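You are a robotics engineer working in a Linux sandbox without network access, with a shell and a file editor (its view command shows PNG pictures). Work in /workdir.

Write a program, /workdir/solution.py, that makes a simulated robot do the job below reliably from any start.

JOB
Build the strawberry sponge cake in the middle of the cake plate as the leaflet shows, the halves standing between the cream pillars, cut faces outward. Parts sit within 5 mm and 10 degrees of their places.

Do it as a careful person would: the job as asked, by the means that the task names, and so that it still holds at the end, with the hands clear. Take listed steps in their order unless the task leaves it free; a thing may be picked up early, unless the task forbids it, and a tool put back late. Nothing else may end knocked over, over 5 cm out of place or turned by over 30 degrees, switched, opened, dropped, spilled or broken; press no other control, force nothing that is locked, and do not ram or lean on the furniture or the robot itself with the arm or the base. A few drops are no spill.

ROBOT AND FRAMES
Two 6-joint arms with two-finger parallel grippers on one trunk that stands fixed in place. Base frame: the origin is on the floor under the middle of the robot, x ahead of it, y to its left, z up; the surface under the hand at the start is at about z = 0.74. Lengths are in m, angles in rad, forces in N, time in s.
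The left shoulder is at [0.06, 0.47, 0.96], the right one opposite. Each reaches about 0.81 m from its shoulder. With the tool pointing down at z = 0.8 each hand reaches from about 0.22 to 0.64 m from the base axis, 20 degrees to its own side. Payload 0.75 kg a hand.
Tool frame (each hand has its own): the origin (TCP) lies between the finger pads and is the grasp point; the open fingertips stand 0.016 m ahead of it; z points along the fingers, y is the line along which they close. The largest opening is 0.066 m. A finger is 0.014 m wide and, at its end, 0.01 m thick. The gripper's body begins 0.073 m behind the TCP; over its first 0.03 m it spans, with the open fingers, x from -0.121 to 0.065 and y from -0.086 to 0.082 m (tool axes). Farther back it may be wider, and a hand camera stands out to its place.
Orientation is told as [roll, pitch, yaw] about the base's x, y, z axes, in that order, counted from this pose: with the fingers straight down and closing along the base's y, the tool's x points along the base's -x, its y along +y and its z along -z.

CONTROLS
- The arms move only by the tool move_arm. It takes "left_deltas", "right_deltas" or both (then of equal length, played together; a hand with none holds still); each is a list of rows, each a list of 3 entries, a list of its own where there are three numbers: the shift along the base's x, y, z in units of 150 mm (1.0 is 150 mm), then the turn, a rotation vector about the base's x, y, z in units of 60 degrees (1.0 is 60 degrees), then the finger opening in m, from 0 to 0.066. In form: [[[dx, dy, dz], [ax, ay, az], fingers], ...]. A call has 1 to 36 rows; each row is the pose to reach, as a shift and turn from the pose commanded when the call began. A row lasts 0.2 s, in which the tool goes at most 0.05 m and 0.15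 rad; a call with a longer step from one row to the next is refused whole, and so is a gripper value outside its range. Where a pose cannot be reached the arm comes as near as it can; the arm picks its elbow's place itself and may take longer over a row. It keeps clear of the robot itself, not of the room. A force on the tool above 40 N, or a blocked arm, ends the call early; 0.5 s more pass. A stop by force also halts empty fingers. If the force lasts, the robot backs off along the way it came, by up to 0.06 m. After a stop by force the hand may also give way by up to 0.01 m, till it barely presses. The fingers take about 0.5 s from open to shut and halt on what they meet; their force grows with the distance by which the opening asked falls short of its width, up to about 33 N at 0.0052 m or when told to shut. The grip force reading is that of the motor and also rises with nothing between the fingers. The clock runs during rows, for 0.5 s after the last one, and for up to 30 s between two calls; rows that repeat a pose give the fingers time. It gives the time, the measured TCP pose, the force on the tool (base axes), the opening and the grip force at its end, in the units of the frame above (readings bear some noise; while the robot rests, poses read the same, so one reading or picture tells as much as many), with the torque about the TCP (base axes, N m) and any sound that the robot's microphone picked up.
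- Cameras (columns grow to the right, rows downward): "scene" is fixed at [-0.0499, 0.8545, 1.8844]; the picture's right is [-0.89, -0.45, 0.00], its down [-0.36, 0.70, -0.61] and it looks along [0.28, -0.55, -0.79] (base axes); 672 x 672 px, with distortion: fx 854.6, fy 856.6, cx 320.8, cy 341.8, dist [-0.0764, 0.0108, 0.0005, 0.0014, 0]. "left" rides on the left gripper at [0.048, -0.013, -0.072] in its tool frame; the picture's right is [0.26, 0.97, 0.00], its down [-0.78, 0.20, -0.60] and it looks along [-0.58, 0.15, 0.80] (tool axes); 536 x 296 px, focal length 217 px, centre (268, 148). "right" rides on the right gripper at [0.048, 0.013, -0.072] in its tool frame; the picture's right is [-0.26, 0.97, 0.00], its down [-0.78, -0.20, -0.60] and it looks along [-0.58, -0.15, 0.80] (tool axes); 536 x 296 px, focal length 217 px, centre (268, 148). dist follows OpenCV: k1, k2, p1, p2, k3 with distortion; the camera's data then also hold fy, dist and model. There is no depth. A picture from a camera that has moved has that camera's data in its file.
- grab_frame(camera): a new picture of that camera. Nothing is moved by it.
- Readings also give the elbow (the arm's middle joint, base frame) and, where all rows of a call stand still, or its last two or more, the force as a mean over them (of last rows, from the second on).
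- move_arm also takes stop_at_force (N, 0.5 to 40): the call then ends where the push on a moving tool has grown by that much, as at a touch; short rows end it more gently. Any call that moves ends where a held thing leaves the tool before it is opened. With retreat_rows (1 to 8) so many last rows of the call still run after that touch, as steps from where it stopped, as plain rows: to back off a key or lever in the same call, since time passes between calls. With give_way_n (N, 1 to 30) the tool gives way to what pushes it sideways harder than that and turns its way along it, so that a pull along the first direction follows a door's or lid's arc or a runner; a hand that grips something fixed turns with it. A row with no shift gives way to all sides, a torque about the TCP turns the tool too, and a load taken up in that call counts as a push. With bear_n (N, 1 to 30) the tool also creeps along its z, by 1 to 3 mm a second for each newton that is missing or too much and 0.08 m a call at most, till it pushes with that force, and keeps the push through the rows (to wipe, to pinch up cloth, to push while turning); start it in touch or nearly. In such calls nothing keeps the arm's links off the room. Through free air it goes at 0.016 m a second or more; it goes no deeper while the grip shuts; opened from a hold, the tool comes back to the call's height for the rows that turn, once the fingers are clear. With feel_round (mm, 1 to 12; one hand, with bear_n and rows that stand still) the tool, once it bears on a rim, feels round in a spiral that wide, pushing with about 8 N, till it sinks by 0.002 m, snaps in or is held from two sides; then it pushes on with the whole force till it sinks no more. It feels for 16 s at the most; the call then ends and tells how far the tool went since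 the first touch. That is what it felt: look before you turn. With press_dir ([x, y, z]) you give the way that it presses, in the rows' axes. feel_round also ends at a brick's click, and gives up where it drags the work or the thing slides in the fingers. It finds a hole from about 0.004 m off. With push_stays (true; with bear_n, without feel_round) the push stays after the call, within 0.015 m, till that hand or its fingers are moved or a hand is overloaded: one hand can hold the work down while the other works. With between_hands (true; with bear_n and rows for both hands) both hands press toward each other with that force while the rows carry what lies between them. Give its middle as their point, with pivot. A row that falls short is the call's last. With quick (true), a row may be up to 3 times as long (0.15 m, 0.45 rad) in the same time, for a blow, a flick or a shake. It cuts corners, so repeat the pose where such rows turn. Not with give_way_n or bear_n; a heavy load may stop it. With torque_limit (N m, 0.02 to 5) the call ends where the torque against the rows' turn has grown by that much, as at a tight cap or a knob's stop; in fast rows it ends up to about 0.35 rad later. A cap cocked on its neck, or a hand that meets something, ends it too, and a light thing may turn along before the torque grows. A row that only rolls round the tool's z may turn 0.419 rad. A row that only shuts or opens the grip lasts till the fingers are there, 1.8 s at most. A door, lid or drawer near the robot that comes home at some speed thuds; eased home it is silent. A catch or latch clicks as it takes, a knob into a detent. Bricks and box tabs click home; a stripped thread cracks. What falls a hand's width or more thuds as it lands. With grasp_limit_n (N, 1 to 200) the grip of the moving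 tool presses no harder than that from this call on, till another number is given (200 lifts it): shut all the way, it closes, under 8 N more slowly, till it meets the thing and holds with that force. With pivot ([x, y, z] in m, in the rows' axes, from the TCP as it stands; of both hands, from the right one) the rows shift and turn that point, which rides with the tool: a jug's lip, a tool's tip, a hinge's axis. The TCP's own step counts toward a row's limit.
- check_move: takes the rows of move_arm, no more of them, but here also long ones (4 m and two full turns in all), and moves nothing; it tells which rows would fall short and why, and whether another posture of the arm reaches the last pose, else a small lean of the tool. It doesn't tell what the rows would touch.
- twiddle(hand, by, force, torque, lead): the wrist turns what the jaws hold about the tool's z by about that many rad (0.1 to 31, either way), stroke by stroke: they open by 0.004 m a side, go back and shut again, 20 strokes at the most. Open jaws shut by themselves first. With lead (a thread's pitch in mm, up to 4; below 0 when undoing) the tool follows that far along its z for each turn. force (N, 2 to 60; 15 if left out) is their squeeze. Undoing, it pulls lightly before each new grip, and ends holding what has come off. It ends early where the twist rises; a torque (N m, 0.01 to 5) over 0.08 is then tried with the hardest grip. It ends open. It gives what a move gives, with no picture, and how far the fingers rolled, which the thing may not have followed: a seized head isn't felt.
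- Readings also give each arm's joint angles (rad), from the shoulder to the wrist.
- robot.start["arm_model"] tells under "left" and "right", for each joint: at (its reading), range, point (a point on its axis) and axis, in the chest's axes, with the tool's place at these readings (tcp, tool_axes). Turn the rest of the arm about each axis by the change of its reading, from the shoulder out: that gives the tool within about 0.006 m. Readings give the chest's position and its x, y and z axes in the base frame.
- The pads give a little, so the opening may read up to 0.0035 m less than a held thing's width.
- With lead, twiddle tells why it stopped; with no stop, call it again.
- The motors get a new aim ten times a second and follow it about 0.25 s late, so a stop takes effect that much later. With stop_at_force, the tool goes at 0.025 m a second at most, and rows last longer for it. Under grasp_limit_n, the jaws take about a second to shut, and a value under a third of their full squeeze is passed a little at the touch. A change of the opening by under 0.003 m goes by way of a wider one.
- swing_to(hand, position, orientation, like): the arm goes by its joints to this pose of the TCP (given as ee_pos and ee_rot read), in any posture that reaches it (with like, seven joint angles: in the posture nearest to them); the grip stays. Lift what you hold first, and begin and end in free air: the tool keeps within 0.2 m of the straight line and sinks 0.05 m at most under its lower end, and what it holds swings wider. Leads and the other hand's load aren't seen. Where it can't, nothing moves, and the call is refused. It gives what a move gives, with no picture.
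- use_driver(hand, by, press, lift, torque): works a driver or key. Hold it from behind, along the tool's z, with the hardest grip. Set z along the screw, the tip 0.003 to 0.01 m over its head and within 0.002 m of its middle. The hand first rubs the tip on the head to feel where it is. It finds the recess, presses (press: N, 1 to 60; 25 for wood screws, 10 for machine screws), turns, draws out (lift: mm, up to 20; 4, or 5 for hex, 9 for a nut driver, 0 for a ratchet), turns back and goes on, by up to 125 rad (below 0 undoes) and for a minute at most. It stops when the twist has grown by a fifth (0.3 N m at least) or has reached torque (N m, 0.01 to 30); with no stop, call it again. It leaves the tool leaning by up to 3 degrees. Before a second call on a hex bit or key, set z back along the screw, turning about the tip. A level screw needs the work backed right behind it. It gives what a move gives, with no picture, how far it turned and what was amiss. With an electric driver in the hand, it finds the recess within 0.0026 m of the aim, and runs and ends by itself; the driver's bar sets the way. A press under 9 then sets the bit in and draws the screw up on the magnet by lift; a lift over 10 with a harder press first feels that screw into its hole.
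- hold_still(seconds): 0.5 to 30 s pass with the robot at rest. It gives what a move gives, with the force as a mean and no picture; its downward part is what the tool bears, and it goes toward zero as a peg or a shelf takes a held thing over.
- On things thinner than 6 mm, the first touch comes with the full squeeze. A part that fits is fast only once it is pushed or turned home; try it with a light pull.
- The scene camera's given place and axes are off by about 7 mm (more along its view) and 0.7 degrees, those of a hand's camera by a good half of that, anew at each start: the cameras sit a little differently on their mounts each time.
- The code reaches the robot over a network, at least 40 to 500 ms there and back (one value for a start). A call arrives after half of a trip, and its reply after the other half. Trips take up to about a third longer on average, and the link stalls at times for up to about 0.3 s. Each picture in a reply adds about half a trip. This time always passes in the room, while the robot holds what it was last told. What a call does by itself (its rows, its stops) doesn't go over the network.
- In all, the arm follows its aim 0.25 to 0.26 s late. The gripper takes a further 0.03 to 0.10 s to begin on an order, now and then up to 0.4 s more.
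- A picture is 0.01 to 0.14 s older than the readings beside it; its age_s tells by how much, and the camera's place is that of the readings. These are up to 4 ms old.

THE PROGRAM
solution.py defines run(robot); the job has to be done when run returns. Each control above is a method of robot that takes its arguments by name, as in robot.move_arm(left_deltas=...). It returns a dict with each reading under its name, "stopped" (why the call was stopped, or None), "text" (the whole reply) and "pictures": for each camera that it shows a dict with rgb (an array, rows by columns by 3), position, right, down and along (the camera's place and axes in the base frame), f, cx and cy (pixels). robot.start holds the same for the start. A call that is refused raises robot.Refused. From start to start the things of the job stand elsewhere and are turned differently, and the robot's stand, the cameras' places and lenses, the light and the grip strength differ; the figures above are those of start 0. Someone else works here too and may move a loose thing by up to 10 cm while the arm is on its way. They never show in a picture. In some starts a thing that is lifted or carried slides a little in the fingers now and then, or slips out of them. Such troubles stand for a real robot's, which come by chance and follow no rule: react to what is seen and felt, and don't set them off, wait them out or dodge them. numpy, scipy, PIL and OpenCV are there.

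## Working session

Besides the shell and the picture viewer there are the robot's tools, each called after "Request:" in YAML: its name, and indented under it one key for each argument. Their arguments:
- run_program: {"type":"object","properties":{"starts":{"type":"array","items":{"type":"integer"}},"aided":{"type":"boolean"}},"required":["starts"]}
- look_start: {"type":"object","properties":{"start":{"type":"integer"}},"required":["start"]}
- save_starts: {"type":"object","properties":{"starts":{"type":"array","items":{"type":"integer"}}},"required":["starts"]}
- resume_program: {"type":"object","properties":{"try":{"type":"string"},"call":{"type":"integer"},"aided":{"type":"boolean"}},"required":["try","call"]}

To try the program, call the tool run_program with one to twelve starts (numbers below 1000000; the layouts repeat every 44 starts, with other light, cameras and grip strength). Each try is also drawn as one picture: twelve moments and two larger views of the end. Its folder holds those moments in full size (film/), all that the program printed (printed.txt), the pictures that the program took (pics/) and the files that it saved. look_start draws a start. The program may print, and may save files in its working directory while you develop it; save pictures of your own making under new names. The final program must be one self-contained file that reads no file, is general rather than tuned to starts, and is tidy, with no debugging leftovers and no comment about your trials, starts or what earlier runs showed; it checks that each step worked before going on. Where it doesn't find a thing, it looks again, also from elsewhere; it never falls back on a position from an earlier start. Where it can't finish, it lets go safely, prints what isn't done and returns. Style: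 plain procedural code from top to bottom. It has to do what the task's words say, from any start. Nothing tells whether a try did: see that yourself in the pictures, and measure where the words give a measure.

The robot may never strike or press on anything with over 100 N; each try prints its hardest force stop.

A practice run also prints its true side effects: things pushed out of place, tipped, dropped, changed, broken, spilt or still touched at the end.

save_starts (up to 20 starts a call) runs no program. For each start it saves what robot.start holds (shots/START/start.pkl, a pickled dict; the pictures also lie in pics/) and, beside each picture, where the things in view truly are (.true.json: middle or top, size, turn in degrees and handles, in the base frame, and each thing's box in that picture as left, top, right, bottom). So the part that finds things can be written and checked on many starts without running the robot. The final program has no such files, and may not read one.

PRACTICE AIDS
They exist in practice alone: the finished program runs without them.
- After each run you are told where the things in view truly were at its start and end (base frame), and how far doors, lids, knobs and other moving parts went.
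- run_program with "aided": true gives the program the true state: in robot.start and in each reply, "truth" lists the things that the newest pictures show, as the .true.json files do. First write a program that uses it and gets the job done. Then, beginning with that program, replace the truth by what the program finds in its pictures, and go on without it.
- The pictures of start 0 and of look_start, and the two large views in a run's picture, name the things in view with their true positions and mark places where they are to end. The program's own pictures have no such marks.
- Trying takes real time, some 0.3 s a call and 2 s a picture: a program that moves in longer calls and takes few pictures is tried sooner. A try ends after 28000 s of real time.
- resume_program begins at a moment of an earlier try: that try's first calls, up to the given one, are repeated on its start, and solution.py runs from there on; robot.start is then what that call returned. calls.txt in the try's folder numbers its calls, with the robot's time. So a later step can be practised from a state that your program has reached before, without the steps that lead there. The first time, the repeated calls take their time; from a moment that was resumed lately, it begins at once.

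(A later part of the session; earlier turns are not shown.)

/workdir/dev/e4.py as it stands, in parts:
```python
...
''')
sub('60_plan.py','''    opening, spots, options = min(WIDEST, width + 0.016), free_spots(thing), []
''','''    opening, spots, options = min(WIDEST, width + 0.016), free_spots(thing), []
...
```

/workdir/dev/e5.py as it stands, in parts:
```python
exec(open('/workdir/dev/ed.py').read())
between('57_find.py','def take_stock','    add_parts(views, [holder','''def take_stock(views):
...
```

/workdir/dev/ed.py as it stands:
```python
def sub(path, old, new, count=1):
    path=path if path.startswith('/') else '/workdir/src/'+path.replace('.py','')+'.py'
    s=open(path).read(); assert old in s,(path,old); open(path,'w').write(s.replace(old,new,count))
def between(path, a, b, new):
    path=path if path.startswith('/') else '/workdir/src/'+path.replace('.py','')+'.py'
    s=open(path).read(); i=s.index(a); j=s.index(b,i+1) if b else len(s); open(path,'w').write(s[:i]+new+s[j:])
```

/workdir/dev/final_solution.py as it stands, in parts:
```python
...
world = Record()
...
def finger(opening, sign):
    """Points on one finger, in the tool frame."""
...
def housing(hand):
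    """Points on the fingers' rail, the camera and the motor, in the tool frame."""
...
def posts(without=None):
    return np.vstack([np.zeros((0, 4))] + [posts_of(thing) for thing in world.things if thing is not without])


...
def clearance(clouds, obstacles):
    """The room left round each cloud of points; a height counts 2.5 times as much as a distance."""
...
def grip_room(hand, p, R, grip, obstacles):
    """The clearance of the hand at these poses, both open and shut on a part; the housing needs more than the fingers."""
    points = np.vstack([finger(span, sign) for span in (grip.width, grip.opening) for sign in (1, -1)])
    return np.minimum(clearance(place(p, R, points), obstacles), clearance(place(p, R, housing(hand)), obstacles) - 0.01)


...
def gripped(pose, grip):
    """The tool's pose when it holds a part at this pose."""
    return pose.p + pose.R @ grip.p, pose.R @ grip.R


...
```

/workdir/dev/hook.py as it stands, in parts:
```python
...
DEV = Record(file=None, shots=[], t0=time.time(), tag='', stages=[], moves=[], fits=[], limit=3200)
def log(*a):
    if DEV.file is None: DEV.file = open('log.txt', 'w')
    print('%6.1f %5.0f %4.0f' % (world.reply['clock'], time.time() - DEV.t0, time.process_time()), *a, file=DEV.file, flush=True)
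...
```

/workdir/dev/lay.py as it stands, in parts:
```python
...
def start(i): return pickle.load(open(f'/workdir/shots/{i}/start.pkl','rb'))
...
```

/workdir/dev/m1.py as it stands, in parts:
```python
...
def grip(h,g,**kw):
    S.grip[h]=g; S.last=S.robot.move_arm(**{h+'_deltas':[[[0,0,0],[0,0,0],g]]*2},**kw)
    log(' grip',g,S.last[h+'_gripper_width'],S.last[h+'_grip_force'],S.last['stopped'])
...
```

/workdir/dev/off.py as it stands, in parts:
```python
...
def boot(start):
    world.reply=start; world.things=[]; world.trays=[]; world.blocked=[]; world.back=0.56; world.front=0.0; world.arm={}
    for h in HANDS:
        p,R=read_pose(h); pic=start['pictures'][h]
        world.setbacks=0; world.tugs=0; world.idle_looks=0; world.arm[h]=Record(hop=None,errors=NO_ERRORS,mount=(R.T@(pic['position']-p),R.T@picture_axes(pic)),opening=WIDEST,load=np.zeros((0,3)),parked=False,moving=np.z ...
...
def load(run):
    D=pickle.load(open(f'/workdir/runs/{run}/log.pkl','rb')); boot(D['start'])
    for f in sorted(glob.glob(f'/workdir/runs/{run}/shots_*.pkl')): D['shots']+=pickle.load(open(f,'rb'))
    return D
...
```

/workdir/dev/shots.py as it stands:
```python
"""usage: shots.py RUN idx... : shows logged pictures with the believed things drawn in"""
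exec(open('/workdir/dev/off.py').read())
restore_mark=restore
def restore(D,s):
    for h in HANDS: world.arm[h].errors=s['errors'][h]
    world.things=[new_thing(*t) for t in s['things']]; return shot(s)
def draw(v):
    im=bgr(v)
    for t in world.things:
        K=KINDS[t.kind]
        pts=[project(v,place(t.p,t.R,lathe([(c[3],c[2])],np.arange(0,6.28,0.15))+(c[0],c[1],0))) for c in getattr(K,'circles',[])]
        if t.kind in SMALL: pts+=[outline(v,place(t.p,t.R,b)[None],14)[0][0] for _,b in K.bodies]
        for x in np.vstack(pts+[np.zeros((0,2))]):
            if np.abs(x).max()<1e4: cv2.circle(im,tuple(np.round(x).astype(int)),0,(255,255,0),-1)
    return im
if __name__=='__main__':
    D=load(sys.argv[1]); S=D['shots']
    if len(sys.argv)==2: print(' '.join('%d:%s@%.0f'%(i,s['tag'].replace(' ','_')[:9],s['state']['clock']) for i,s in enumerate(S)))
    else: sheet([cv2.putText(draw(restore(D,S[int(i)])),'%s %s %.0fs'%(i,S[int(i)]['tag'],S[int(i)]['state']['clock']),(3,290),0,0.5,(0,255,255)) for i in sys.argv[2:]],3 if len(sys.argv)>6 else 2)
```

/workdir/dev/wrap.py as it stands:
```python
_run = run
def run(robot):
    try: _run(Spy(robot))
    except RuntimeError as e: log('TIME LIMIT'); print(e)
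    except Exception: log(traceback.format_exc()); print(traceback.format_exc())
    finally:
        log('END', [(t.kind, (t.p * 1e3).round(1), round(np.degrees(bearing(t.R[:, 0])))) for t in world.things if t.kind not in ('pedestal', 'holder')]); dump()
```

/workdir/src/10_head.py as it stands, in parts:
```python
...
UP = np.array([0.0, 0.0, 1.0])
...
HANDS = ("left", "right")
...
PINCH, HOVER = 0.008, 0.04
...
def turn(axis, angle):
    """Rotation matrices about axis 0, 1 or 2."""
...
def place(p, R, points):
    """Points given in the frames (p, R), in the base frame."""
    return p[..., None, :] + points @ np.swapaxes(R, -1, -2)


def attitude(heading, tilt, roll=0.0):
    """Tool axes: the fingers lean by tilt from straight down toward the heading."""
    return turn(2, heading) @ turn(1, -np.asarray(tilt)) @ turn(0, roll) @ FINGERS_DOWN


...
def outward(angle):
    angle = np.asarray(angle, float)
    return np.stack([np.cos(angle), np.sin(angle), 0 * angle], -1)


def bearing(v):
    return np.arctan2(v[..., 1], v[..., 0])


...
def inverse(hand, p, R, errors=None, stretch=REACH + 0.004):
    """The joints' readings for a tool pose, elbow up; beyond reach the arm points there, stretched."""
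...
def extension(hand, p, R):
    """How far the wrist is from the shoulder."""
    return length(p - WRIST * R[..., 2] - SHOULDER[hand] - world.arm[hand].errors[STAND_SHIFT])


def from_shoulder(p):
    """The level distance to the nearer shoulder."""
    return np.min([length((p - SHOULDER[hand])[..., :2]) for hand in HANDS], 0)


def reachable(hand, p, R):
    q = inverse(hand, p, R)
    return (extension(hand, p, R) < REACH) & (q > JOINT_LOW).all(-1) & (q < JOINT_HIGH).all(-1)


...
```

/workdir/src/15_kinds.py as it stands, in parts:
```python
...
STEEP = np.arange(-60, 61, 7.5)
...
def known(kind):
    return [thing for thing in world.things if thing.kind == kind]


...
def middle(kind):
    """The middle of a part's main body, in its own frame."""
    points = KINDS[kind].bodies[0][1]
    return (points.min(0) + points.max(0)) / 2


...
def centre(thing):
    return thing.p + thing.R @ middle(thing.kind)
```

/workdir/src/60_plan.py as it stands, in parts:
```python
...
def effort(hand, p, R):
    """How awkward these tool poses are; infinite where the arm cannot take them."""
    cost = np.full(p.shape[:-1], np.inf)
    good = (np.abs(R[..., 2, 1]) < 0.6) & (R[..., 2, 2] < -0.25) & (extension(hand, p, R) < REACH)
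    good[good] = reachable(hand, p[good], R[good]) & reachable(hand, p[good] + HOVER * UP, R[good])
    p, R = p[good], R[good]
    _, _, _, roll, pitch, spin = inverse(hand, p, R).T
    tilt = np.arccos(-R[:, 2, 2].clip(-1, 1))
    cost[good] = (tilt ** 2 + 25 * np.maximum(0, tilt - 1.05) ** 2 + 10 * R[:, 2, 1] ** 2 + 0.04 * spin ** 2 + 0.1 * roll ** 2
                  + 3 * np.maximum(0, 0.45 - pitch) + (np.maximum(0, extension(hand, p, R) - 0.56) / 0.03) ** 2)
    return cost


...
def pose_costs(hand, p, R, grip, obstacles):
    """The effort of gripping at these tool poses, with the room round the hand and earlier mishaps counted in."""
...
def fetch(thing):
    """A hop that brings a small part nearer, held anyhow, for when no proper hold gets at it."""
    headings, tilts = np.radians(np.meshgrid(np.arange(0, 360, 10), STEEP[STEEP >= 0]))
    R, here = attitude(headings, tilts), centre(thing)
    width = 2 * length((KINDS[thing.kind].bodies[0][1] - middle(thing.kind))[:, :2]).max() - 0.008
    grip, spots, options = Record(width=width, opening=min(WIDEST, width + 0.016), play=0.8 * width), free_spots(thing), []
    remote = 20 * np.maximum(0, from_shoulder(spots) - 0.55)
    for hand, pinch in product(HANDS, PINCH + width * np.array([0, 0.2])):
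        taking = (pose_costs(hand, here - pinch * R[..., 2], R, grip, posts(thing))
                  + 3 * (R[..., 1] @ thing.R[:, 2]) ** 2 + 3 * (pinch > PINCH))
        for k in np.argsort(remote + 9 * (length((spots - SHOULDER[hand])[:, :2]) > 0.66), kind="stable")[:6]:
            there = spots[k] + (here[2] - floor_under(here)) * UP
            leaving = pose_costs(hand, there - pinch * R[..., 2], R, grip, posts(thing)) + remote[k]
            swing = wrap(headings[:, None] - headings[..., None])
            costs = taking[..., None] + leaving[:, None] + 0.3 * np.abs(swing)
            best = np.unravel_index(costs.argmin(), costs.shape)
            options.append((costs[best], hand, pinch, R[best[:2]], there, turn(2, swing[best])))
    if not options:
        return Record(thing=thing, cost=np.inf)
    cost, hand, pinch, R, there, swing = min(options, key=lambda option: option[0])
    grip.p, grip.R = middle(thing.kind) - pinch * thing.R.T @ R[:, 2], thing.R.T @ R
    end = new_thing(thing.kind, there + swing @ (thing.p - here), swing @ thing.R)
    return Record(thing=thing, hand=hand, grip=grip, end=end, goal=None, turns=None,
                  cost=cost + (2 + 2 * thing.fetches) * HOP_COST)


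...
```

```bash
cd /workdir; python3 dev/shots.py 029_start394 30 31 32 33; sed -n 72,86p runs/029_start394/calls.txt | cut -c1-260; grep -n "def attitude" -A6 src/*; cat src/30_motion.py
```

```text
72 163.0 s move_arm
73 164.1 s move_arm
74 164.3 s grab_frame
75 175.5 s move_arm
76 178.9 s move_arm
77 179.1 s grab_frame
78 180.7 s move_arm
79 182.2 s move_arm
80 183.9 s move_arm
81 186.2 s move_arm
82 187.8 s move_arm
83 189.9 s move_arm
84 192.4 s move_arm
85 194.5 s move_arm
86 198.2 s move_arm
src/10_head.py:104:def attitude(heading, tilt, roll=0.0):
src/10_head.py-105-    """Tool axes: the fingers lean by tilt from straight down toward the heading."""
src/10_head.py-106-    return turn(2, heading) @ turn(1, -np.asarray(tilt)) @ turn(0, roll) @ FINGERS_DOWN
src/10_head.py-107-
src/10_head.py-108-
src/10_head.py-109-def wrap(angle, period=2 * np.pi):
src/10_head.py-110-    return (angle + period / 2) % period - period / 2


# ---------------------------------------------------------------- motion

def sag(q):
    """By how much the soft joints must be led to bear the arm's weight."""
    upper, fore = np.sin(q[1] + KINK), np.sin(q[1] + q[2])
    return 1e-3 * np.array([0, -11 * (upper + fore), -8 * fore, 8 * fore * np.sin(q[3]) * np.sin(q[4]), 0, 0])


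def command_for(hand, q):
    """The pose to command for the joints to read q, ahead of sag and friction."""
    return forward(hand, q + sag(q) + FRICTION_LAG * world.arm[hand].moving, NO_ERRORS)


def renew_command(hand):
    """Takes the arm to rest where the robot's own commanded pose puts it."""
    world.arm[hand].command = command_for(hand, joints(hand))


def send(hand, poses, **options):
    """Plays the commanded poses as rows, minding the grip; tells whether they all ran."""
    arm = world.arm[hand]
    for first in range(0, len(poses), 20):
        part, (p0, R0) = poses[first:first + 20], arm.command
        rows = [[((p - p0) / 0.15).tolist(), (turn_between(R0, R) / SIXTH).tolist(), arm.opening] for p, R in part]
        world.reply = world.robot.move_arm(**{hand + "_deltas": rows}, **options)
        arm.command, (p, R) = part[-1], read_pose(hand)
        ran = not world.reply["stopped"] and length(p - part[-1][0]) < 0.07 and length(turn_between(R, part[-1][1])) < 0.2
        if not ran:
            log("ASTRAY", (p - arm.command[0]) * 1e3, np.degrees(turn_between(R, arm.command[1])))
            renew_command(hand)
        if arm.hop and abs(gap(hand) - arm.hop.grip.width) > arm.hop.grip.play:
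            log("BAD GRIP", gap(hand))
            raise Lost("the %s is not held as it should be" % arm.hop.thing.kind)
        if not ran:
            return False
    return True


def drive(hand, path):
    """Follows a path of joint angles, one to a row."""
    arm = world.arm[hand]
    poses, before, stroke = [arm.command], joints(hand), np.zeros(6)
    for q in path:
        stroke = np.where(stroke * (q - before) > 0, stroke, 0) + q - before
        arm.moving, before = np.where(np.abs(stroke) > 0.002, np.sign(stroke), arm.moving), q
        (p0, R0), (p, R) = poses[-1], command_for(hand, q)
        twist = turn_between(R0, R)
        count = int(max(length(p - p0) / 0.049, length(twist) / 0.147)) + 1
        poses += [(p0 + (p - p0) * k, rotation(twist * k) @ R0) for k in np.arange(1, count + 1) / count]
    return send(hand, poses[1:] + poses[-1:])


def paced(hand, path, step):
    """Spaces a dense joint path into rows of at most step, starting and ending gently."""
    p, R = forward(hand, path)
    cost = np.maximum(length(np.diff(p, axis=0)) / step, length(turn_between(R[:-1], R[1:])) / 0.135)
    done = np.r_[0, np.cumsum(cost + 1e-9)]
    speed = np.ones(int(done[-1] + 2.2))
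    speed[0], speed[-1] = 0.5, 0.3
    marks = np.cumsum(speed) / speed.sum() * done[-1]
    return np.stack([np.interp(marks, done, angles) for angles in path.T], -1)


def straight(hand, start, end):
    share = np.linspace(0, 1, 12)[:, None]
    return inverse(hand, start[0] + share * (end[0] - start[0]),
                   rotation(share * turn_between(start[1], end[1])) @ start[1])


def trim(hand, p, R, gain):
    """Learns from where the free hand has come to rest; returns by how much it missed p."""
    arm, (p_now, R_now) = world.arm[hand], tool(hand)
    arm.command = arm.command[0] - gain * (p - p_now), rotation(-gain * turn_between(R_now, R)) @ arm.command[1]
    return p - p_now


def glide(hand, p, R, step=0.012, gain=0.0):
    """A straight move; returns by how much the hand missed p."""
    path = straight(hand, tool(hand), (p, R))
    ran = drive(hand, paced(hand, path, step))
    return trim(hand, *forward(hand, path[-1]), gain * ran)


def travel(hand, p, R):
    """Goes to a pose through the air, over whatever is in the way."""
    for _ in range(3):
        p0, R0 = tool(hand)
        ends = hand_room(hand, np.array([p0, p]), np.array([R0, R]))
        for height in np.arange(min(p0[2], p[2]), 1.12, 0.02):
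            up, down = (np.r_[a[:2], max(a[2], height)] for a in (p0, p))
            across = np.linspace(inverse(hand, up, R0), inverse(hand, down, R), 40)
            share = np.linspace(0, 1, 40)
            margin = np.minimum(0.05, 0.2 * np.minimum(share, 1 - share) * length(p - p0) + 0.025)
            if (hand_room(hand, *forward(hand, across)) > np.minimum(margin, max(0.02, ends.min() - 0.005))).all():
                break
        legs = [straight(hand, (p0, R0), (up, R0))] if up[2] > p0[2] + 0.001 else []
        legs += [across] + ([straight(hand, (down, R), (p, R))] if down[2] > p[2] + 0.001 else [])
        if drive(hand, np.vstack([paced(hand, leg, 0.036) for leg in legs])):
            trim(hand, *forward(hand, legs[-1][-1]), 0.5)
            return
        p0, R0 = tool(hand)
        glide(hand, p0 + 0.04 * UP, R0)
    raise Lost("the %s arm is blocked" % hand)


def use(hand):
    """Parks every arm but this one on its own side."""
    for other in HANDS:
        if other != hand and not world.arm[other].parked:
            travel(other, np.array([0.26, 0.5 * SIDE[other], 1.03]), attitude(0.0, 0.0))
        world.arm[other].parked = other != hand


def fingers(hand, opening, **options):
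    """Opens or shuts the fingers; returns how far apart they end."""
    arm = world.arm[hand]
    arm.opening = float(opening)
    send(hand, [arm.command] * 2, **options)
    return gap(hand)
```

View /workdir/view/a.png

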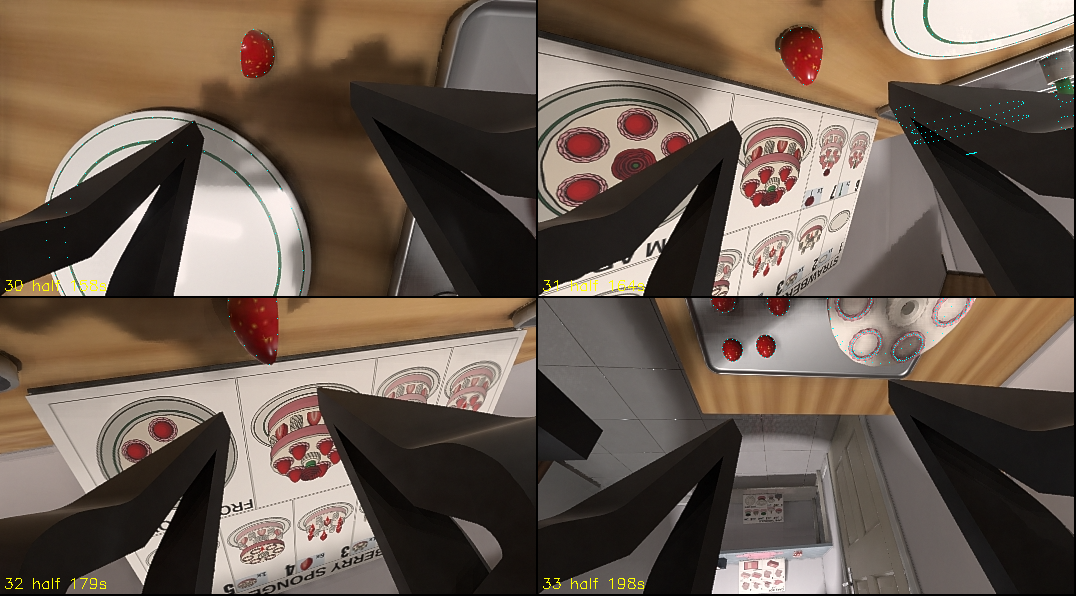

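```bash
cd /workdir; cat > /tmp/e3.py <<'E'
exec(open('/workdir/dev/ed.py').read())
sub('60_plan.py','''    """A hop that brings a small part nearer, held anyhow, for when no proper hold gets at it."""
    headings, tilts = np.radians(np.meshgrid(np.arange(0, 360, 10), STEEP[STEEP >= 0]))
    R, here = attitude(headings, tilts), centre(thing)
''','''    """A hop that brings a small part nearer, held anyhow, for when no proper hold gets at it.

    The fingers reach as far as the part's axis at least, or the round back of a half would squeeze out of them.
    """
    headings, tilts = np.radians(np.meshgrid(np.arange(0, 360, 10), np.r_[0:45:7.5, 45:58:2.5]))
    R, here = attitude(headings, tilts), centre(thing)
    to_axis = thing.R @ (middle(thing.kind) * (-1, -1, 0))
    aims = here + outward(headings) * 1.3 * np.maximum(0, outward(headings) @ to_axis)[..., None]
''')
sub('60_plan.py','''        taking = (pose_costs(hand, here - pinch * R[..., 2], R, grip, posts(thing))
                  + 3 * (R[..., 1] @ thing.R[:, 2]) ** 2 + 3 * (pinch > PINCH))
''','''        tool_p = aims - pinch * R[..., 2]
        taking = pose_costs(hand, tool_p, R, grip, posts(thing)) + 3 * (R[..., 1] @ thing.R[:, 2]) ** 2 + 3 * (pinch > PINCH)
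''')
sub('60_plan.py','options.append((costs[best], hand, pinch, R[best[:2]], there, turn(2, swing[best])))','options.append((costs[best], hand, tool_p[best[:2]], R[best[:2]], there, turn(2, swing[best])))')
sub('60_plan.py','''    cost, hand, pinch, R, there, swing = min(options, key=lambda option: option[0])
    grip.p, grip.R = middle(thing.kind) - pinch * thing.R.T @ R[:, 2], thing.R.T @ R
''','''    cost, hand, p, R, there, swing = min(options, key=lambda option: option[0])
    grip.p, grip.R = thing.R.T @ (p - thing.p), thing.R.T @ R
''')
E
python3 /tmp/e3.py; grep -n "def middle" -A8 src/15_kinds.py; grep -n "def outward" -A3 src/10_head.py; cat > dev/q17.py <<'E'
exec(open('/workdir/dev/off.py').read())
boot(pickle.load(open('/workdir/shots/0/start.pkl','rb')))
for run in ('028_start42','029_start394'):
    fs=sorted(glob.glob(f'/workdir/runs/{run}/mark_*.pkl'),key=lambda f:int(f.split('_')[-1][:-4]))
    vars(world).update(pickle.load(open(fs[0],'rb')))
    for h in known('half'):
        if from_shoulder(h.p)>0.66 and h.p[1]<0:
          p0=h.p
          for d in ([0,0,0],[0.002,0.002,0],[-0.002,-0.002,0]):
            h.p=p0+d
            t0=time.time(); hop=fetch(h)
            print(run,(centre(h)*1e3).round(),'%.3f'%from_shoulder(centre(h)),'fetch %.1f'%hop.cost,'%.1fs'%(time.time()-t0),end=' ')
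            if np.isfinite(hop.cost):
                p,R=gripped(h,hop.grip); print(hop.hand,'tilt %.1f head %.0f'%(np.degrees(np.arccos(-R[2,2])),np.degrees(bearing(R[:,2]))),'h %.0f'%(hop.grip.p[2]*1e3),'ext %.3f'%extension(hop.hand,p,R),'room',grip_room(hop.hand,p[None],R[None],hop.grip,posts(h))*1e3,(p-centre(h))*1e3)
            else: print()
E
python3 dev/q17.py
```

```text
103:def middle(kind):
104-    """The middle of a part's main body, in its own frame."""
105-    points = KINDS[kind].bodies[0][1]
106-    return (points.min(0) + points.max(0)) / 2
107-
108-
109-def upright(thing):
110-    return thing.R[2, 2] > 0.98
111-
121:def outward(angle):
122-    angle = np.asarray(angle, float)
123-    return np.stack([np.cos(angle), np.sin(angle), 0 * angle], -1)
124-
028_start42 [692. -98. 756.] 0.733 fetch 12.1 2.0s right tilt 52.5 head 20 h 24 ext 0.578 room [6.65] [-4.99 -1.82  7.79]
028_start42 [694. -96. 756.] 0.736 fetch inf 2.0s 
028_start42 [ 690. -100.  756.] 0.730 fetch 11.5 1.8s right tilt 50.0 head 20 h 24 ext 0.580 room [18.38] [-4.66 -1.7   8.22]
029_start394 [702. -92. 756.] 0.745 fetch inf 1.8s 
029_start394 [704. -90. 756.] 0.748 fetch inf 1.8s 
029_start394 [700. -94. 756.] 0.742 fetch inf 1.7s 
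```

```bash
cd /workdir; grep -n "def reachable" -A8 src/10_head.py; grep -n "def extension" -A6 src/10_head.py; grep -n "def inverse" -A24 src/10_head.py; cat > dev/q18.py <<'E'
exec(open('/workdir/dev/off.py').read())
boot(pickle.load(open('/workdir/shots/0/start.pkl','rb')))
fs=sorted(glob.glob(f'/workdir/runs/028_start42/mark_*.pkl'),key=lambda f:int(f.split('_')[-1][:-4]))
vars(world).update(pickle.load(open(fs[0],'rb')))
h=[h for h in known('half') if from_shoulder(h.p)>0.66 and h.p[1]<0][0]
grip=Record(width=0.0215,opening=0.0375)
for head in (10,20,30,40):
  for tilt in (45,47.5,50,52.5,55,57.5):
    R=attitude(np.radians(head),np.radians(tilt)); u=outward(np.radians(head)); to=h.R@(middle('half')*(-1,-1,0))
    s=''
    for up in (0,0.003):
      p=centre(h)+u*1.3*max(0,u@to)-PINCH*R[:,2]+up*UP
      pts=np.vstack([finger(span, sign) for span in (grip.width, grip.opening) for sign in (1, -1)])
      s+=' | ext %.3f reach %d %d elbow %.2f fingers %.1f housing %.1f'%(extension('right',p,R),reachable('right',p,R),reachable('right',p+HOVER*UP,R),inverse('right',p,R)[2],clearance(place(p[None],R[None],pts),posts(h))[0]*1e3,clearance(place(p[None],R[None],housing('right')),posts(h))[0]*1e3-10)
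    print(head,tilt,s)
E
python3 dev/q18.py
```

```text
166:def reachable(hand, p, R):
167-    q = inverse(hand, p, R)
168-    return (extension(hand, p, R) < REACH) & (q > JOINT_LOW).all(-1) & (q < JOINT_HIGH).all(-1)
169-
170-
171-def read_pose(hand):
172-    R = Rotation.from_euler("xyz", world.reply[hand + "_ee_rot"]).as_matrix() @ FINGERS_DOWN
173-    return np.array(world.reply[hand + "_ee_pos"]), R
174-
156:def extension(hand, p, R):
157-    """How far the wrist is from the shoulder."""
158-    return length(p - WRIST * R[..., 2] - SHOULDER[hand] - world.arm[hand].errors[STAND_SHIFT])
159-
160-
161-def from_shoulder(p):
162-    """The level distance to the nearer shoulder."""
141:def inverse(hand, p, R, errors=None, stretch=REACH + 0.004):
142-    """The joints' readings for a tool pose, elbow up; beyond reach the arm points there, stretched."""
143-    errors = world.arm[hand].errors if errors is None else errors
144-    stand = rotation(errors[STAND_TURN])
145-    wrist = (p - WRIST * R[..., 2] - SHOULDER[hand] - errors[STAND_SHIFT]) @ stand
146-    span = np.clip(length(wrist), 0.1, stretch)
147-    bend = np.arccos((span ** 2 - UPPER_ARM ** 2 - FOREARM ** 2) / (2 * UPPER_ARM * FOREARM))
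148-    waist, elbow = bearing(wrist), bend + KINK
149-    shoulder = (np.arctan2(length(wrist[..., :2]), wrist[..., 2]) - KINK
150-                - np.arctan2(FOREARM * np.sin(bend), UPPER_ARM + FOREARM * np.cos(bend)))
151-    M = np.swapaxes(stand @ turn(2, waist) @ turn(1, shoulder + elbow), -1, -2) @ R
152-    return np.stack([waist, shoulder, elbow, np.arctan2(M[..., 1, 2], M[..., 0, 2]), np.arccos(np.clip(M[..., 2, 2], -1, 1)),
153-                     np.arctan2(M[..., 2, 1], -M[..., 2, 0])], -1) - errors[JOINTS]
154-
155-
156-def extension(hand, p, R):
157-    """How far the wrist is from the shoulder."""
158-    return length(p - WRIST * R[..., 2] - SHOULDER[hand] - world.arm[hand].errors[STAND_SHIFT])
159-
160-
161-def from_shoulder(p):
162-    """The level distance to the nearer shoulder."""
163-    return np.min([length((p - SHOULDER[hand])[..., :2]) for hand in HANDS], 0)
164-
165-
10 45  | ext 0.603 reach 0 0 elbow 0.56 fingers 16.0 housing 33.3 | ext 0.603 reach 0 0 elbow 0.56 fingers 23.5 housing 40.8
10 47.5  | ext 0.599 reach 0 0 elbow 0.56 fingers 16.3 housing 22.0 | ext 0.598 reach 0 0 elbow 0.56 fingers 23.8 housing 29.5
10 50  | ext 0.594 reach 0 0 elbow 0.60 fingers 16.6 housing 10.7 | ext 0.594 reach 0 1 elbow 0.60 fingers 24.0 housing 18.2
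10 52.5  | ext 0.590 reach 0 1 elbow 0.66 fingers 17.0 housing -0.6 | ext 0.589 reach 0 1 elbow 0.67 fingers 21.7 housing 6.9
10 55  | ext 0.586 reach 0 1 elbow 0.71 fingers 17.3 housing -12.0 | ext 0.586 reach 0 1 elbow 0.72 fingers 20.6 housing -4.5
10 57.5  | ext 0.583 reach 0 1 elbow 0.76 fingers 14.3 housing -23.2 | ext 0.582 reach 0 1 elbow 0.76 fingers 20.7 housing -15.7
20 45  | ext 0.597 reach 0 0 elbow 0.56 fingers 16.0 housing 33.3 | ext 0.597 reach 0 0 elbow 0.56 fingers 23.5 housing 40.8
20 47.5  | ext 0.591 reach 0 1 elbow 0.64 fingers 16.3 housing 22.0 | ext 0.591 reach 0 1 elbow 0.64 fingers 23.8 housing 29.5
20 50  | ext 0.586 reach 0 1 elbow 0.71 fingers 16.6 housing 10.7 | ext 0.586 reach 0 1 elbow 0.71 fingers 24.0 housing 18.2
20 52.5  | ext 0.582 reach 0 1 elbow 0.77 fingers 17.0 housing -0.6 | ext 0.581 reach 0 1 elbow 0.77 fingers 21.7 housing 6.9
20 55  | ext 0.578 reach 0 1 elbow 0.81 fingers 17.3 housing -12.0 | ext 0.577 reach 0 1 elbow 0.82 fingers 19.5 housing -4.5
20 57.5  | ext 0.574 reach 0 1 elbow 0.85 fingers 14.3 housing -23.2 | ext 0.574 reach 0 1 elbow 0.86 fingers 18.6 housing -15.7
30 45  | ext 0.595 reach 0 0 elbow 0.57 fingers 16.0 housing 33.3 | ext 0.595 reach 0 0 elbow 0.58 fingers 22.7 housing 38.9
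30 47.5  | ext 0.590 reach 0 1 elbow 0.66 fingers 16.3 housing 22.0 | ext 0.590 reach 0 1 elbow 0.67 fingers 22.7 housing 29.5
30 50  | ext 0.585 reach 0 1 elbow 0.73 fingers 16.6 housing 10.7 | ext 0.584 reach 0 1 elbow 0.74 fingers 22.8 housing 18.2
30 52.5  | ext 0.580 reach 0 1 elbow 0.79 fingers 17.0 housing -0.6 | ext 0.580 reach 0 1 elbow 0.79 fingers 21.7 housing 6.9
30 55  | ext 0.576 reach 0 0 elbow 0.83 fingers 17.1 housing -12.0 | ext 0.575 reach 0 0 elbow 0.84 fingers 19.5 housing -4.5
30 57.5  | ext 0.572 reach 0 0 elbow 0.87 fingers 14.3 housing -20.9 | ext 0.571 reach 0 0 elbow 0.88 fingers 17.3 housing -15.7
40 45  | ext 0.599 reach 0 0 elbow 0.56 fingers 16.0 housing 33.3 | ext 0.599 reach 0 0 elbow 0.56 fingers 21.3 housing 37.4
40 47.5  | ext 0.594 reach 0 1 elbow 0.61 fingers 16.3 housing 22.0 | ext 0.593 reach 0 1 elbow 0.61 fingers 21.3 housing 29.5
40 50  | ext 0.589 reach 0 1 elbow 0.68 fingers 16.5 housing 10.7 | ext 0.588 reach 0 1 elbow 0.69 fingers 21.4 housing 18.2
40 52.5  | ext 0.584 reach 0 1 elbow 0.74 fingers 16.4 housing -0.6 | ext 0.584 reach 0 1 elbow 0.75 fingers 21.4 housing 6.9
40 55  | ext 0.580 reach 0 1 elbow 0.79 fingers 16.4 housing -3.9 | ext 0.579 reach 0 1 elbow 0.80 fingers 19.5 housing -3.9
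40 57.5  | ext 0.576 reach 0 0 elbow 0.83 fingers 14.3 housing -3.9 | ext 0.576 reach 0 1 elbow 0.84 fingers 17.3 housing -3.9
```

```bash
cd /workdir; cat >> dev/q18.py <<'E'
print('---')
for head,tilt in ((20,47.5),(20,50),(20,52.5),(30,47.5),(30,50)):
    R=attitude(np.radians(head),np.radians(tilt)); u=outward(np.radians(head))
    p=centre(h)+u*1.3*max(0,u@to)-PINCH*R[:,2]; print(head,tilt,inverse('right',p,R),inverse('right',p+HOVER*UP,R))
print(world.arm['right'].errors[:6])
m=pickle.load(open('/workdir/shots/0/start.pkl','rb'))['arm_model']['right']
print([(np.round(j['at'],2),np.round(j['range'],2)) for j in (m['joints'] if 'joints' in m else m) if isinstance(j,dict)] or m)
E
python3 dev/q18.py | sed -n '/---/,$p'; grep -n "JOINT_HIGH\|JOINT_LOW" src/*
```

```text
---
20 47.5 [ 0.59  1.26  0.64 -0.41  0.48  0.5 ] [ 0.59  1.17  0.68 -0.38  0.52  0.46]
20 50 [ 0.59  1.24  0.71 -0.52  0.4   0.61] [ 0.59  1.15  0.75 -0.47  0.44  0.56]
20 52.5 [ 0.59  1.23  0.77 -0.67  0.33  0.76] [ 0.59  1.14  0.81 -0.59  0.37  0.68]
30 47.5 [ 0.55  1.25  0.66 -0.04  0.42  0.02] [ 0.55  1.16  0.7  -0.04  0.47  0.01]
30 50 [ 0.55  1.23  0.73 -0.05  0.33  0.02] [ 0.55  1.14  0.77 -0.05  0.38  0.02]
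[-0.01  0.   -0.    0.02 -0.02  0.01]
{'at': [0.75887, 0.32411, 0.0, 1.40429, 0.00227, 1.43134, 0.75206], 'range': [[-3.05433, 3.05433], [-1.81514, 1.22173], [0.0, 0.0], [0.03491, 3.10669], [-3.05433, 3.05433], [-1.8326, 2.19911], [-3.05433, 3.05433]], 'point': [[0.06, -0.47, -0.0481], [0.06, -0.47, 0.0], [0.06, -0.47, 0.0], [0.1703, -0.3654, 0.2654], [0.3136, -0.2295, 0.234], [0.3853, -0.1615, 0.2183], [0.3837, -0.1627, 0.1136]], 'axis': [[0.0, 0.0, 1.0], [-0.6881, 0.7256, 0.0], [0.0, 0.0, 0.0], [-0.6881, 0.7256, 0.0], [0.7166, 0.6796, -0.157], [-0.6879, 0.7258, 0.0022], [-0.0147, -0.0109, -0.9998]], 'slides': [False, False, False, False, False, False, False], 'tcp': [0.3824, -0.1637, 0.0186], 'tool_axes': [[-0.9999, -0.0056, 0.014], [-0.0057, 0.9999, -0.0108], [-0.0139, -0.0109, -0.9998]]}
src/10_head.py:26:JOINT_LOW = np.array([-2.6, -1.2, 0.5, -2.6, 0.25, -2.95])
src/10_head.py:27:JOINT_HIGH = np.array([2.6, 1.2, 2.7, 2.6, 2.12, 2.95])
src/10_head.py:168:    return (extension(hand, p, R) < REACH) & (q > JOINT_LOW).all(-1) & (q < JOINT_HIGH).all(-1)
```

```bash
cd /workdir; cat > /tmp/e4.py <<'E'
exec(open('/workdir/dev/ed.py').read())
sub('60_plan.py','''    The fingers reach as far as the part's axis at least, or the round back of a half would squeeze out of them.
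''','''    The fingers go as deep as they can, past the part's axis, or the round back of a half would squeeze out of them.
''')
sub('60_plan.py','''    to_axis = thing.R @ (middle(thing.kind) * (-1, -1, 0))
    aims = here + outward(headings) * 1.3 * np.maximum(0, outward(headings) @ to_axis)[..., None]
''','''    to_axis = np.maximum(0, outward(headings) @ thing.R @ (middle(thing.kind) * (-1, -1, 0)))
''')
sub('60_plan.py','''    for hand, pinch in product(HANDS, PINCH + width * np.array([0, 0.2])):
        tool_p = aims - pinch * R[..., 2]
        taking = pose_costs(hand, tool_p, R, grip, posts(thing)) + 3 * (R[..., 1] @ thing.R[:, 2]) ** 2 + 3 * (pinch > PINCH)
''','''    for hand, shallow in product(HANDS, np.linspace(0, 1, 4)):
        pinch = PINCH + 0.2 * width * shallow
        tool_p = here + 1.3 * (1 - shallow) * to_axis[..., None] * outward(headings) - pinch * R[..., 2]
        taking = (pose_costs(hand, tool_p, R, grip, posts(thing))
                  + 3 * (R[..., 1] @ thing.R[:, 2]) ** 2 + shallow * (3 + 1500 * to_axis))
''')
sub('10_head.py','JOINT_HIGH = np.array([2.6, 1.2, 2.7','JOINT_HIGH = np.array([2.6, 1.215, 2.7')
sub('60_plan.py','_, _, _, roll, pitch, spin = inverse(hand, p, R).T','_, shoulder, _, roll, pitch, spin = inverse(hand, p, R).T')
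sub('60_plan.py','''                  + 3 * np.maximum(0, 0.45 - pitch) + (np.maximum(0, extension(hand, p, R) - 0.56) / 0.03) ** 2)''','''                  + 3 * np.maximum(0, 0.45 - pitch) + (np.maximum(0, extension(hand, p, R) - 0.56) / 0.03) ** 2
                  + 120 * np.maximum(0, shoulder - 1.2))''')
E
python3 /tmp/e4.py; python3 dev/q17.py; (python3 dev/q14.py 0 > /tmp/a0 2>&1 &  python3 dev/q14.py 1 > /tmp/a1 2>&1; wait); cat /tmp/a0 /tmp/a1 | sort -n; cat dev/mk.sh; ls dev/t*.py
```

```text
028_start42 [692. -98. 756.] 0.733 fetch 13.2 3.2s right tilt 50.0 head 30 h 22 ext 0.581 room [13.25] [-2.74 -1.58  6.17]
028_start42 [694. -96. 756.] 0.736 fetch 15.9 3.2s right tilt 50.0 head 30 h 23 ext 0.581 room [15.82] [-5.61 -3.24  7.2 ]
028_start42 [ 690. -100.  756.] 0.730 fetch 10.5 3.2s right tilt 50.0 head 30 h 21 ext 0.582 room [10.68] [0.14 0.08 5.14]
029_start394 [702. -92. 756.] 0.745 fetch inf 3.1s 
029_start394 [704. -90. 756.] 0.748 fetch inf 3.2s 
029_start394 [700. -94. 756.] 0.742 fetch 38.6 3.2s right tilt 55.0 head 40 h 23 ext 0.577 room [-3.15] [-8.03 -6.74  7.34]
2 029_start354 rose [611. -39.] plate [495.  10.] sh 0.696 d 0.125 now grip inf fetch 12.6 | cake grip inf fetch 10.0
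3 026_start223 half [546.  29.] plate [400.  14.] sh 0.664 d 0.147 now grip 0.4 fetch -1.0 | cake grip 5.0 fetch 1.4
5 /020_start93 half [550. 199.] plate [368.  15.] sh 0.566 d 0.259 now grip 26.7 fetch 2.7 | cake grip 4.1 fetch 1.7
6 029_start314 half [550. 139.] plate [486. -59.] sh 0.599 d 0.208 now grip 16.7 fetch 4.9 | cake grip 16.7 fetch 2.7
6 029_start314 half [606. 127.] plate [486. -59.] sh 0.642 d 0.221 now grip inf fetch 7.5 | cake grip 16.6 fetch 4.3
7 029_start315 half [582.  36.] plate [447. -14.] sh 0.686 d 0.144 now grip 0.7 fetch -1.0 | cake grip inf fetch 1.5
12 027_start232 half [639. 245.] plate [556.  44.] sh 0.628 d 0.218 now grip 22.3 fetch 4.9 | cake grip 16.9 fetch 2.3
14 029_start322 half [703. 200.] plate [566.  -1.] sh 0.705 d 0.243 now grip inf fetch inf | cake grip 18.5 fetch 5.3
22 029_start330 half [618. 201.] plate [434.  17.] sh 0.613 d 0.261 now grip inf fetch 8.0 | cake grip 13.8 fetch 6.1
29 029_start337 half [685. 107.] plate [ 515. -123.] sh 0.730 d 0.286 now grip inf fetch inf | cake grip inf fetch 3.5
39
39
40 /028_start40 half [679. 109.] plate [547. -68.] sh 0.723 d 0.221 now grip inf fetch inf | cake grip inf fetch 3.0
42 029_start394 half [696. -87.] plate [544. -43.] sh 0.745 d 0.159 now grip inf fetch inf | cake grip inf fetch inf
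# usage: mk.sh [test file that replaces run]
cd /workdir; cat src/*.py $1 dev/hook.py dev/wrap.py > solution.py; python3 -m pyflakes solution.py 2>/dev/null | grep -v redefinition; python3 -c "compile(open('solution.py').read(),'s','exec')"
dev/t_leaf.py
dev/t_rose.py
dev/t_tug.py
dev/tip.py
```

```bash
cd /workdir; cat dev/t_rose.py | head -20; cat > dev/t_far.py <<'E'


def build_cake():
    DEV.mark("end")
    log("HALVES", [(h.p * 1e3).round() for h in known("half")])
E
sh dev/mk.sh dev/t_far.py
```

```text
def run(robot):
    wake(robot)
    first_look()
    fetch_rose()
    for kind in ("pillared sponge", "nested sponge", "pick", "rose"):
        build(kind)
    for k in range(2):
        rose = the("rose")
        p, R = resting_places(rose)
        near = np.flatnonzero(np.minimum(*[length((p - SHOULDER[h])[:, :2]) for h in HANDS]) < 0.56)
        goals = [new_thing("rose", p[k], R[k]) for k in dice.choice(near, 3)]
        for _ in range(6):
            if not on_cake(the("rose")): break
            work(plan([rose], goals), [rose])
        build("rose")
    use(None)
```

Request:
run_program:
  starts: [42,86,130,350,394]
  aided: true

```text
start 42: the program ran to its end; ended at 223 s after 95 calls; force stops 0; side effects: none; picture: runs/030_start42/film.png
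truly, at the start (base frame, m): cake plate middle [0.537, -0.041, 0.745], turned 2.0 degrees; pillared sponge middle [0.635, 0.265, 0.806], turned -90.0 degrees; nested sponge middle [0.635, -0.345, 0.797], turned -90.0 degrees; strawberry half middle [0.362, 0.288, 0.756], turned 22.0 degrees; strawberry half middle [0.698, 0.162, 0.76], turned 88.0 degrees; strawberry half middle [0.409, 0.437, 0.756], turned -49.0 degrees; strawberry half middle [0.469, 0.462, 0.756], turned 84.0 degrees; strawberry half middle [0.408, 0.137, 0.76], turned 80.0 degrees; strawberry half middle [0.687, -0.097, 0.756], turned 79.0 degrees; hulled strawberry middle [0.435, -0.44, 0.76], turned -90.0 degrees; hulled strawberry middle [0.435, -0.374, 0.76], turned -43.0 degrees; hulled strawberry middle [0.435, -0.308, 0.76], turned 4.0 degrees; hulled strawberry middle [0.483, -0.432, 0.76], turned 150.0 degrees; hulled strawberry middle [0.501, -0.374, 0.76], turned 98.0 degrees; hulled strawberry middle [0.501, -0.309, 0.76], turned 146.0 degrees; flower pick middle [0.536, 0.165, 0.787], turned -90.0 degrees
truly, at the end (base frame, m): cake plate middle [0.537, -0.041, 0.745], turned 2.0 degrees; pillared sponge middle [0.635, 0.265, 0.806], turned -90.0 degrees; nested sponge middle [0.635, -0.345, 0.797], turned -90.0 degrees; strawberry half middle [0.362, 0.288, 0.756], turned 22.0 degrees; strawberry half middle [0.698, 0.162, 0.76], turned 88.0 degrees; strawberry half middle [0.409, 0.437, 0.756], turned -49.0 degrees; strawberry half middle [0.469, 0.462, 0.756], turned 84.0 degrees; strawberry half middle [0.408, 0.137, 0.76], turned 80.0 degrees; strawberry half middle [0.418, 0.073, 0.756], turned 81.0 degrees; hulled strawberry middle [0.435, -0.44, 0.76], turned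 -90.0 degrees; hulled strawberry middle [0.435, -0.374, 0.76], turned -43.0 degrees; hulled strawberry middle [0.435, -0.308, 0.76], turned 4.0 degrees; hulled strawberry middle [0.483, -0.432, 0.76], turned 150.0 degrees; hulled strawberry middle [0.501, -0.374, 0.76], turned 98.0 degrees; hulled strawberry middle [0.501, -0.309, 0.76], turned 146.0 degrees; flower pick middle [0.536, 0.165, 0.787], turned -90.0 degrees

start 86: the program ran to its end; ended at 229 s after 96 calls; force stops 0; side effects: none; picture: runs/030_start86/film.png
truly, at the start (base frame, m): cake plate middle [0.537, -0.04, 0.745], turned 2.0 degrees; pillared sponge middle [0.635, 0.265, 0.806], turned -90.0 degrees; nested sponge middle [0.635, -0.345, 0.797], turned -90.0 degrees; strawberry half middle [0.362, 0.288, 0.756], turned 22.0 degrees; strawberry half middle [0.698, 0.162, 0.76], turned 88.0 degrees; strawberry half middle [0.409, 0.437, 0.756], turned -49.0 degrees; strawberry half middle [0.469, 0.462, 0.756], turned 84.0 degrees; strawberry half middle [0.408, 0.137, 0.76], turned 80.0 degrees; strawberry half middle [0.687, -0.097, 0.756], turned 79.0 degrees; hulled strawberry middle [0.435, -0.44, 0.76], turned -90.0 degrees; hulled strawberry middle [0.435, -0.374, 0.76], turned -43.0 degrees; hulled strawberry middle [0.435, -0.308, 0.76], turned 4.0 degrees; hulled strawberry middle [0.483, -0.432, 0.76], turned 150.0 degrees; hulled strawberry middle [0.501, -0.374, 0.76], turned 98.0 degrees; hulled strawberry middle [0.501, -0.309, 0.76], turned 146.0 degrees; flower pick middle [0.536, 0.165, 0.787], turned -90.0 degrees
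truly, at the end (base frame, m): cake plate middle [0.537, -0.04, 0.745], turned 2.0 degrees; pillared sponge middle [0.635, 0.265, 0.806], turned -90.0 degrees; nested sponge middle [0.635, -0.345, 0.797], turned -90.0 degrees; strawberry half middle [0.362, 0.288, 0.756], turned 22.0 degrees; strawberry half middle [0.698, 0.162, 0.76], turned 88.0 degrees; strawberry half middle [0.409, 0.437, 0.756], turned -49.0 degrees; strawberry half middle [0.469, 0.462, 0.756], turned 84.0 degrees; strawberry half middle [0.408, 0.137, 0.76], turned 80.0 degrees; strawberry half middle [0.42, 0.073, 0.756], turned 79.0 degrees; hulled strawberry middle [0.435, -0.44, 0.76], turned -90.0 degrees; hulled strawberry middle [0.435, -0.374, 0.76], turned -43.0 degrees; hulled strawberry middle [0.435, -0.308, 0.76], turned 4.0 degrees; hulled strawberry middle [0.483, -0.432, 0.76], turned 150.0 degrees; hulled strawberry middle [0.501, -0.374, 0.76], turned 98.0 degrees; hulled strawberry middle [0.501, -0.309, 0.76], turned 146.0 degrees; flower pick middle [0.536, 0.165, 0.787], turned -90.0 degrees

start 130: the program ran to its end; ended at 218 s after 96 calls; force stops 0; side effects: none; picture: runs/030_start130/film.png
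truly, at the start (base frame, m): cake plate middle [0.537, -0.041, 0.745], turned 2.0 degrees; pillared sponge middle [0.635, 0.265, 0.806], turned -90.0 degrees; nested sponge middle [0.635, -0.345, 0.797], turned -90.0 degrees; strawberry half middle [0.362, 0.288, 0.756], turned 22.0 degrees; strawberry half middle [0.698, 0.162, 0.76], turned 88.0 degrees; strawberry half middle [0.409, 0.437, 0.756], turned -49.0 degrees; strawberry half middle [0.469, 0.462, 0.756], turned 84.0 degrees; strawberry half middle [0.408, 0.137, 0.76], turned 80.0 degrees; strawberry half middle [0.687, -0.097, 0.756], turned 79.0 degrees; hulled strawberry middle [0.435, -0.44, 0.76], turned -90.0 degrees; hulled strawberry middle [0.435, -0.374, 0.76], turned -43.0 degrees; hulled strawberry middle [0.435, -0.308, 0.76], turned 4.0 degrees; hulled strawberry middle [0.483, -0.432, 0.76], turned 150.0 degrees; hulled strawberry middle [0.501, -0.374, 0.76], turned 98.0 degrees; hulled strawberry middle [0.501, -0.309, 0.76], turned 146.0 degrees; flower pick middle [0.536, 0.165, 0.787], turned -90.0 degrees
truly, at the end (base frame, m): cake plate middle [0.537, -0.041, 0.745], turned 2.0 degrees; pillared sponge middle [0.635, 0.265, 0.806], turned -90.0 degrees; nested sponge middle [0.635, -0.345, 0.797], turned -90.0 degrees; strawberry half middle [0.362, 0.288, 0.756], turned 22.0 degrees; strawberry half middle [0.698, 0.162, 0.76], turned 88.0 degrees; strawberry half middle [0.409, 0.437, 0.756], turned -49.0 degrees; strawberry half middle [0.469, 0.462, 0.756], turned 84.0 degrees; strawberry half middle [0.408, 0.137, 0.76], turned 80.0 degrees; strawberry half middle [0.421, 0.073, 0.756], turned 83.0 degrees; hulled strawberry middle [0.435, -0.44, 0.76], turned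 -90.0 degrees; hulled strawberry middle [0.435, -0.374, 0.76], turned -43.0 degrees; hulled strawberry middle [0.435, -0.308, 0.76], turned 4.0 degrees; hulled strawberry middle [0.483, -0.432, 0.76], turned 150.0 degrees; hulled strawberry middle [0.501, -0.374, 0.76], turned 98.0 degrees; hulled strawberry middle [0.501, -0.309, 0.76], turned 146.0 degrees; flower pick middle [0.536, 0.165, 0.787], turned -90.0 degrees

start 350: the program ran to its end; ended at 229 s after 95 calls; force stops 0; side effects: none; picture: runs/030_start350/film.png
truly, at the start (base frame, m): cake plate middle [0.537, -0.041, 0.745], turned 2.0 degrees; pillared sponge middle [0.635, 0.265, 0.806], turned -90.0 degrees; nested sponge middle [0.635, -0.345, 0.797], turned -90.0 degrees; strawberry half middle [0.362, 0.288, 0.756], turned 22.0 degrees; strawberry half middle [0.698, 0.162, 0.76], turned 88.0 degrees; strawberry half middle [0.409, 0.437, 0.756], turned -49.0 degrees; strawberry half middle [0.469, 0.462, 0.756], turned 84.0 degrees; strawberry half middle [0.408, 0.137, 0.76], turned 80.0 degrees; strawberry half middle [0.687, -0.097, 0.756], turned 79.0 degrees; hulled strawberry middle [0.435, -0.44, 0.76], turned -90.0 degrees; hulled strawberry middle [0.435, -0.374, 0.76], turned -43.0 degrees; hulled strawberry middle [0.435, -0.308, 0.76], turned 4.0 degrees; hulled strawberry middle [0.483, -0.432, 0.76], turned 150.0 degrees; hulled strawberry middle [0.501, -0.374, 0.76], turned 98.0 degrees; hulled strawberry middle [0.501, -0.309, 0.76], turned 146.0 degrees; flower pick middle [0.536, 0.165, 0.787], turned -90.0 degrees
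truly, at the end (base frame, m): cake plate middle [0.537, -0.041, 0.745], turned 2.0 degrees; pillared sponge middle [0.635, 0.265, 0.806], turned -90.0 degrees; nested sponge middle [0.635, -0.345, 0.797], turned -90.0 degrees; strawberry half middle [0.362, 0.288, 0.756], turned 22.0 degrees; strawberry half middle [0.698, 0.162, 0.76], turned 88.0 degrees; strawberry half middle [0.409, 0.437, 0.756], turned -49.0 degrees; strawberry half middle [0.469, 0.462, 0.756], turned 84.0 degrees; strawberry half middle [0.408, 0.137, 0.76], turned 80.0 degrees; strawberry half middle [0.419, 0.073, 0.756], turned 81.0 degrees; hulled strawberry middle [0.435, -0.44, 0.76], turned -90.0 degrees; hulled strawberry middle [0.435, -0.374, 0.76], turned -43.0 degrees; hulled strawberry middle [0.435, -0.308, 0.76], turned 4.0 degrees; hulled strawberry middle [0.483, -0.432, 0.76], turned 150.0 degrees; hulled strawberry middle [0.501, -0.374, 0.76], turned 98.0 degrees; hulled strawberry middle [0.501, -0.309, 0.76], turned 146.0 degrees; flower pick middle [0.536, 0.165, 0.787], turned -90.0 degrees

start 394: the program ran to its end; ended at 225 s after 95 calls; force stops 0; side effects: none; picture: runs/030_start394/film.png
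truly, at the start (base frame, m): cake plate middle [0.537, -0.041, 0.745], turned 2.0 degrees; pillared sponge middle [0.635, 0.265, 0.806], turned -90.0 degrees; nested sponge middle [0.635, -0.345, 0.797], turned -90.0 degrees; strawberry half middle [0.362, 0.288, 0.756], turned 22.0 degrees; strawberry half middle [0.698, 0.162, 0.76], turned 88.0 degrees; strawberry half middle [0.409, 0.437, 0.756], turned -49.0 degrees; strawberry half middle [0.469, 0.462, 0.756], turned 84.0 degrees; strawberry half middle [0.408, 0.137, 0.76], turned 80.0 degrees; strawberry half middle [0.687, -0.097, 0.756], turned 79.0 degrees; hulled strawberry middle [0.435, -0.44, 0.76], turned -90.0 degrees; hulled strawberry middle [0.435, -0.374, 0.76], turned -43.0 degrees; hulled strawberry middle [0.435, -0.308, 0.76], turned 4.0 degrees; hulled strawberry middle [0.483, -0.432, 0.76], turned 150.0 degrees; hulled strawberry middle [0.501, -0.374, 0.76], turned 98.0 degrees; hulled strawberry middle [0.501, -0.309, 0.76], turned 146.0 degrees; flower pick middle [0.536, 0.165, 0.787], turned -90.0 degrees
truly, at the end (base frame, m): cake plate middle [0.537, -0.041, 0.745], turned 2.0 degrees; pillared sponge middle [0.635, 0.265, 0.806], turned -90.0 degrees; nested sponge middle [0.635, -0.345, 0.797], turned -90.0 degrees; strawberry half middle [0.362, 0.288, 0.756], turned 22.0 degrees; strawberry half middle [0.698, 0.162, 0.76], turned 88.0 degrees; strawberry half middle [0.409, 0.437, 0.756], turned -49.0 degrees; strawberry half middle [0.469, 0.462, 0.756], turned 84.0 degrees; strawberry half middle [0.408, 0.137, 0.76], turned 80.0 degrees; strawberry half middle [0.424, 0.071, 0.756], turned 86.0 degrees; hulled strawberry middle [0.435, -0.44, 0.76], turned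 -90.0 degrees; hulled strawberry middle [0.435, -0.374, 0.76], turned -43.0 degrees; hulled strawberry middle [0.435, -0.308, 0.76], turned 4.0 degrees; hulled strawberry middle [0.483, -0.432, 0.76], turned 150.0 degrees; hulled strawberry middle [0.501, -0.374, 0.76], turned 98.0 degrees; hulled strawberry middle [0.501, -0.309, 0.76], turned 146.0 degrees; flower pick middle [0.536, 0.165, 0.787], turned -90.0 degrees
```

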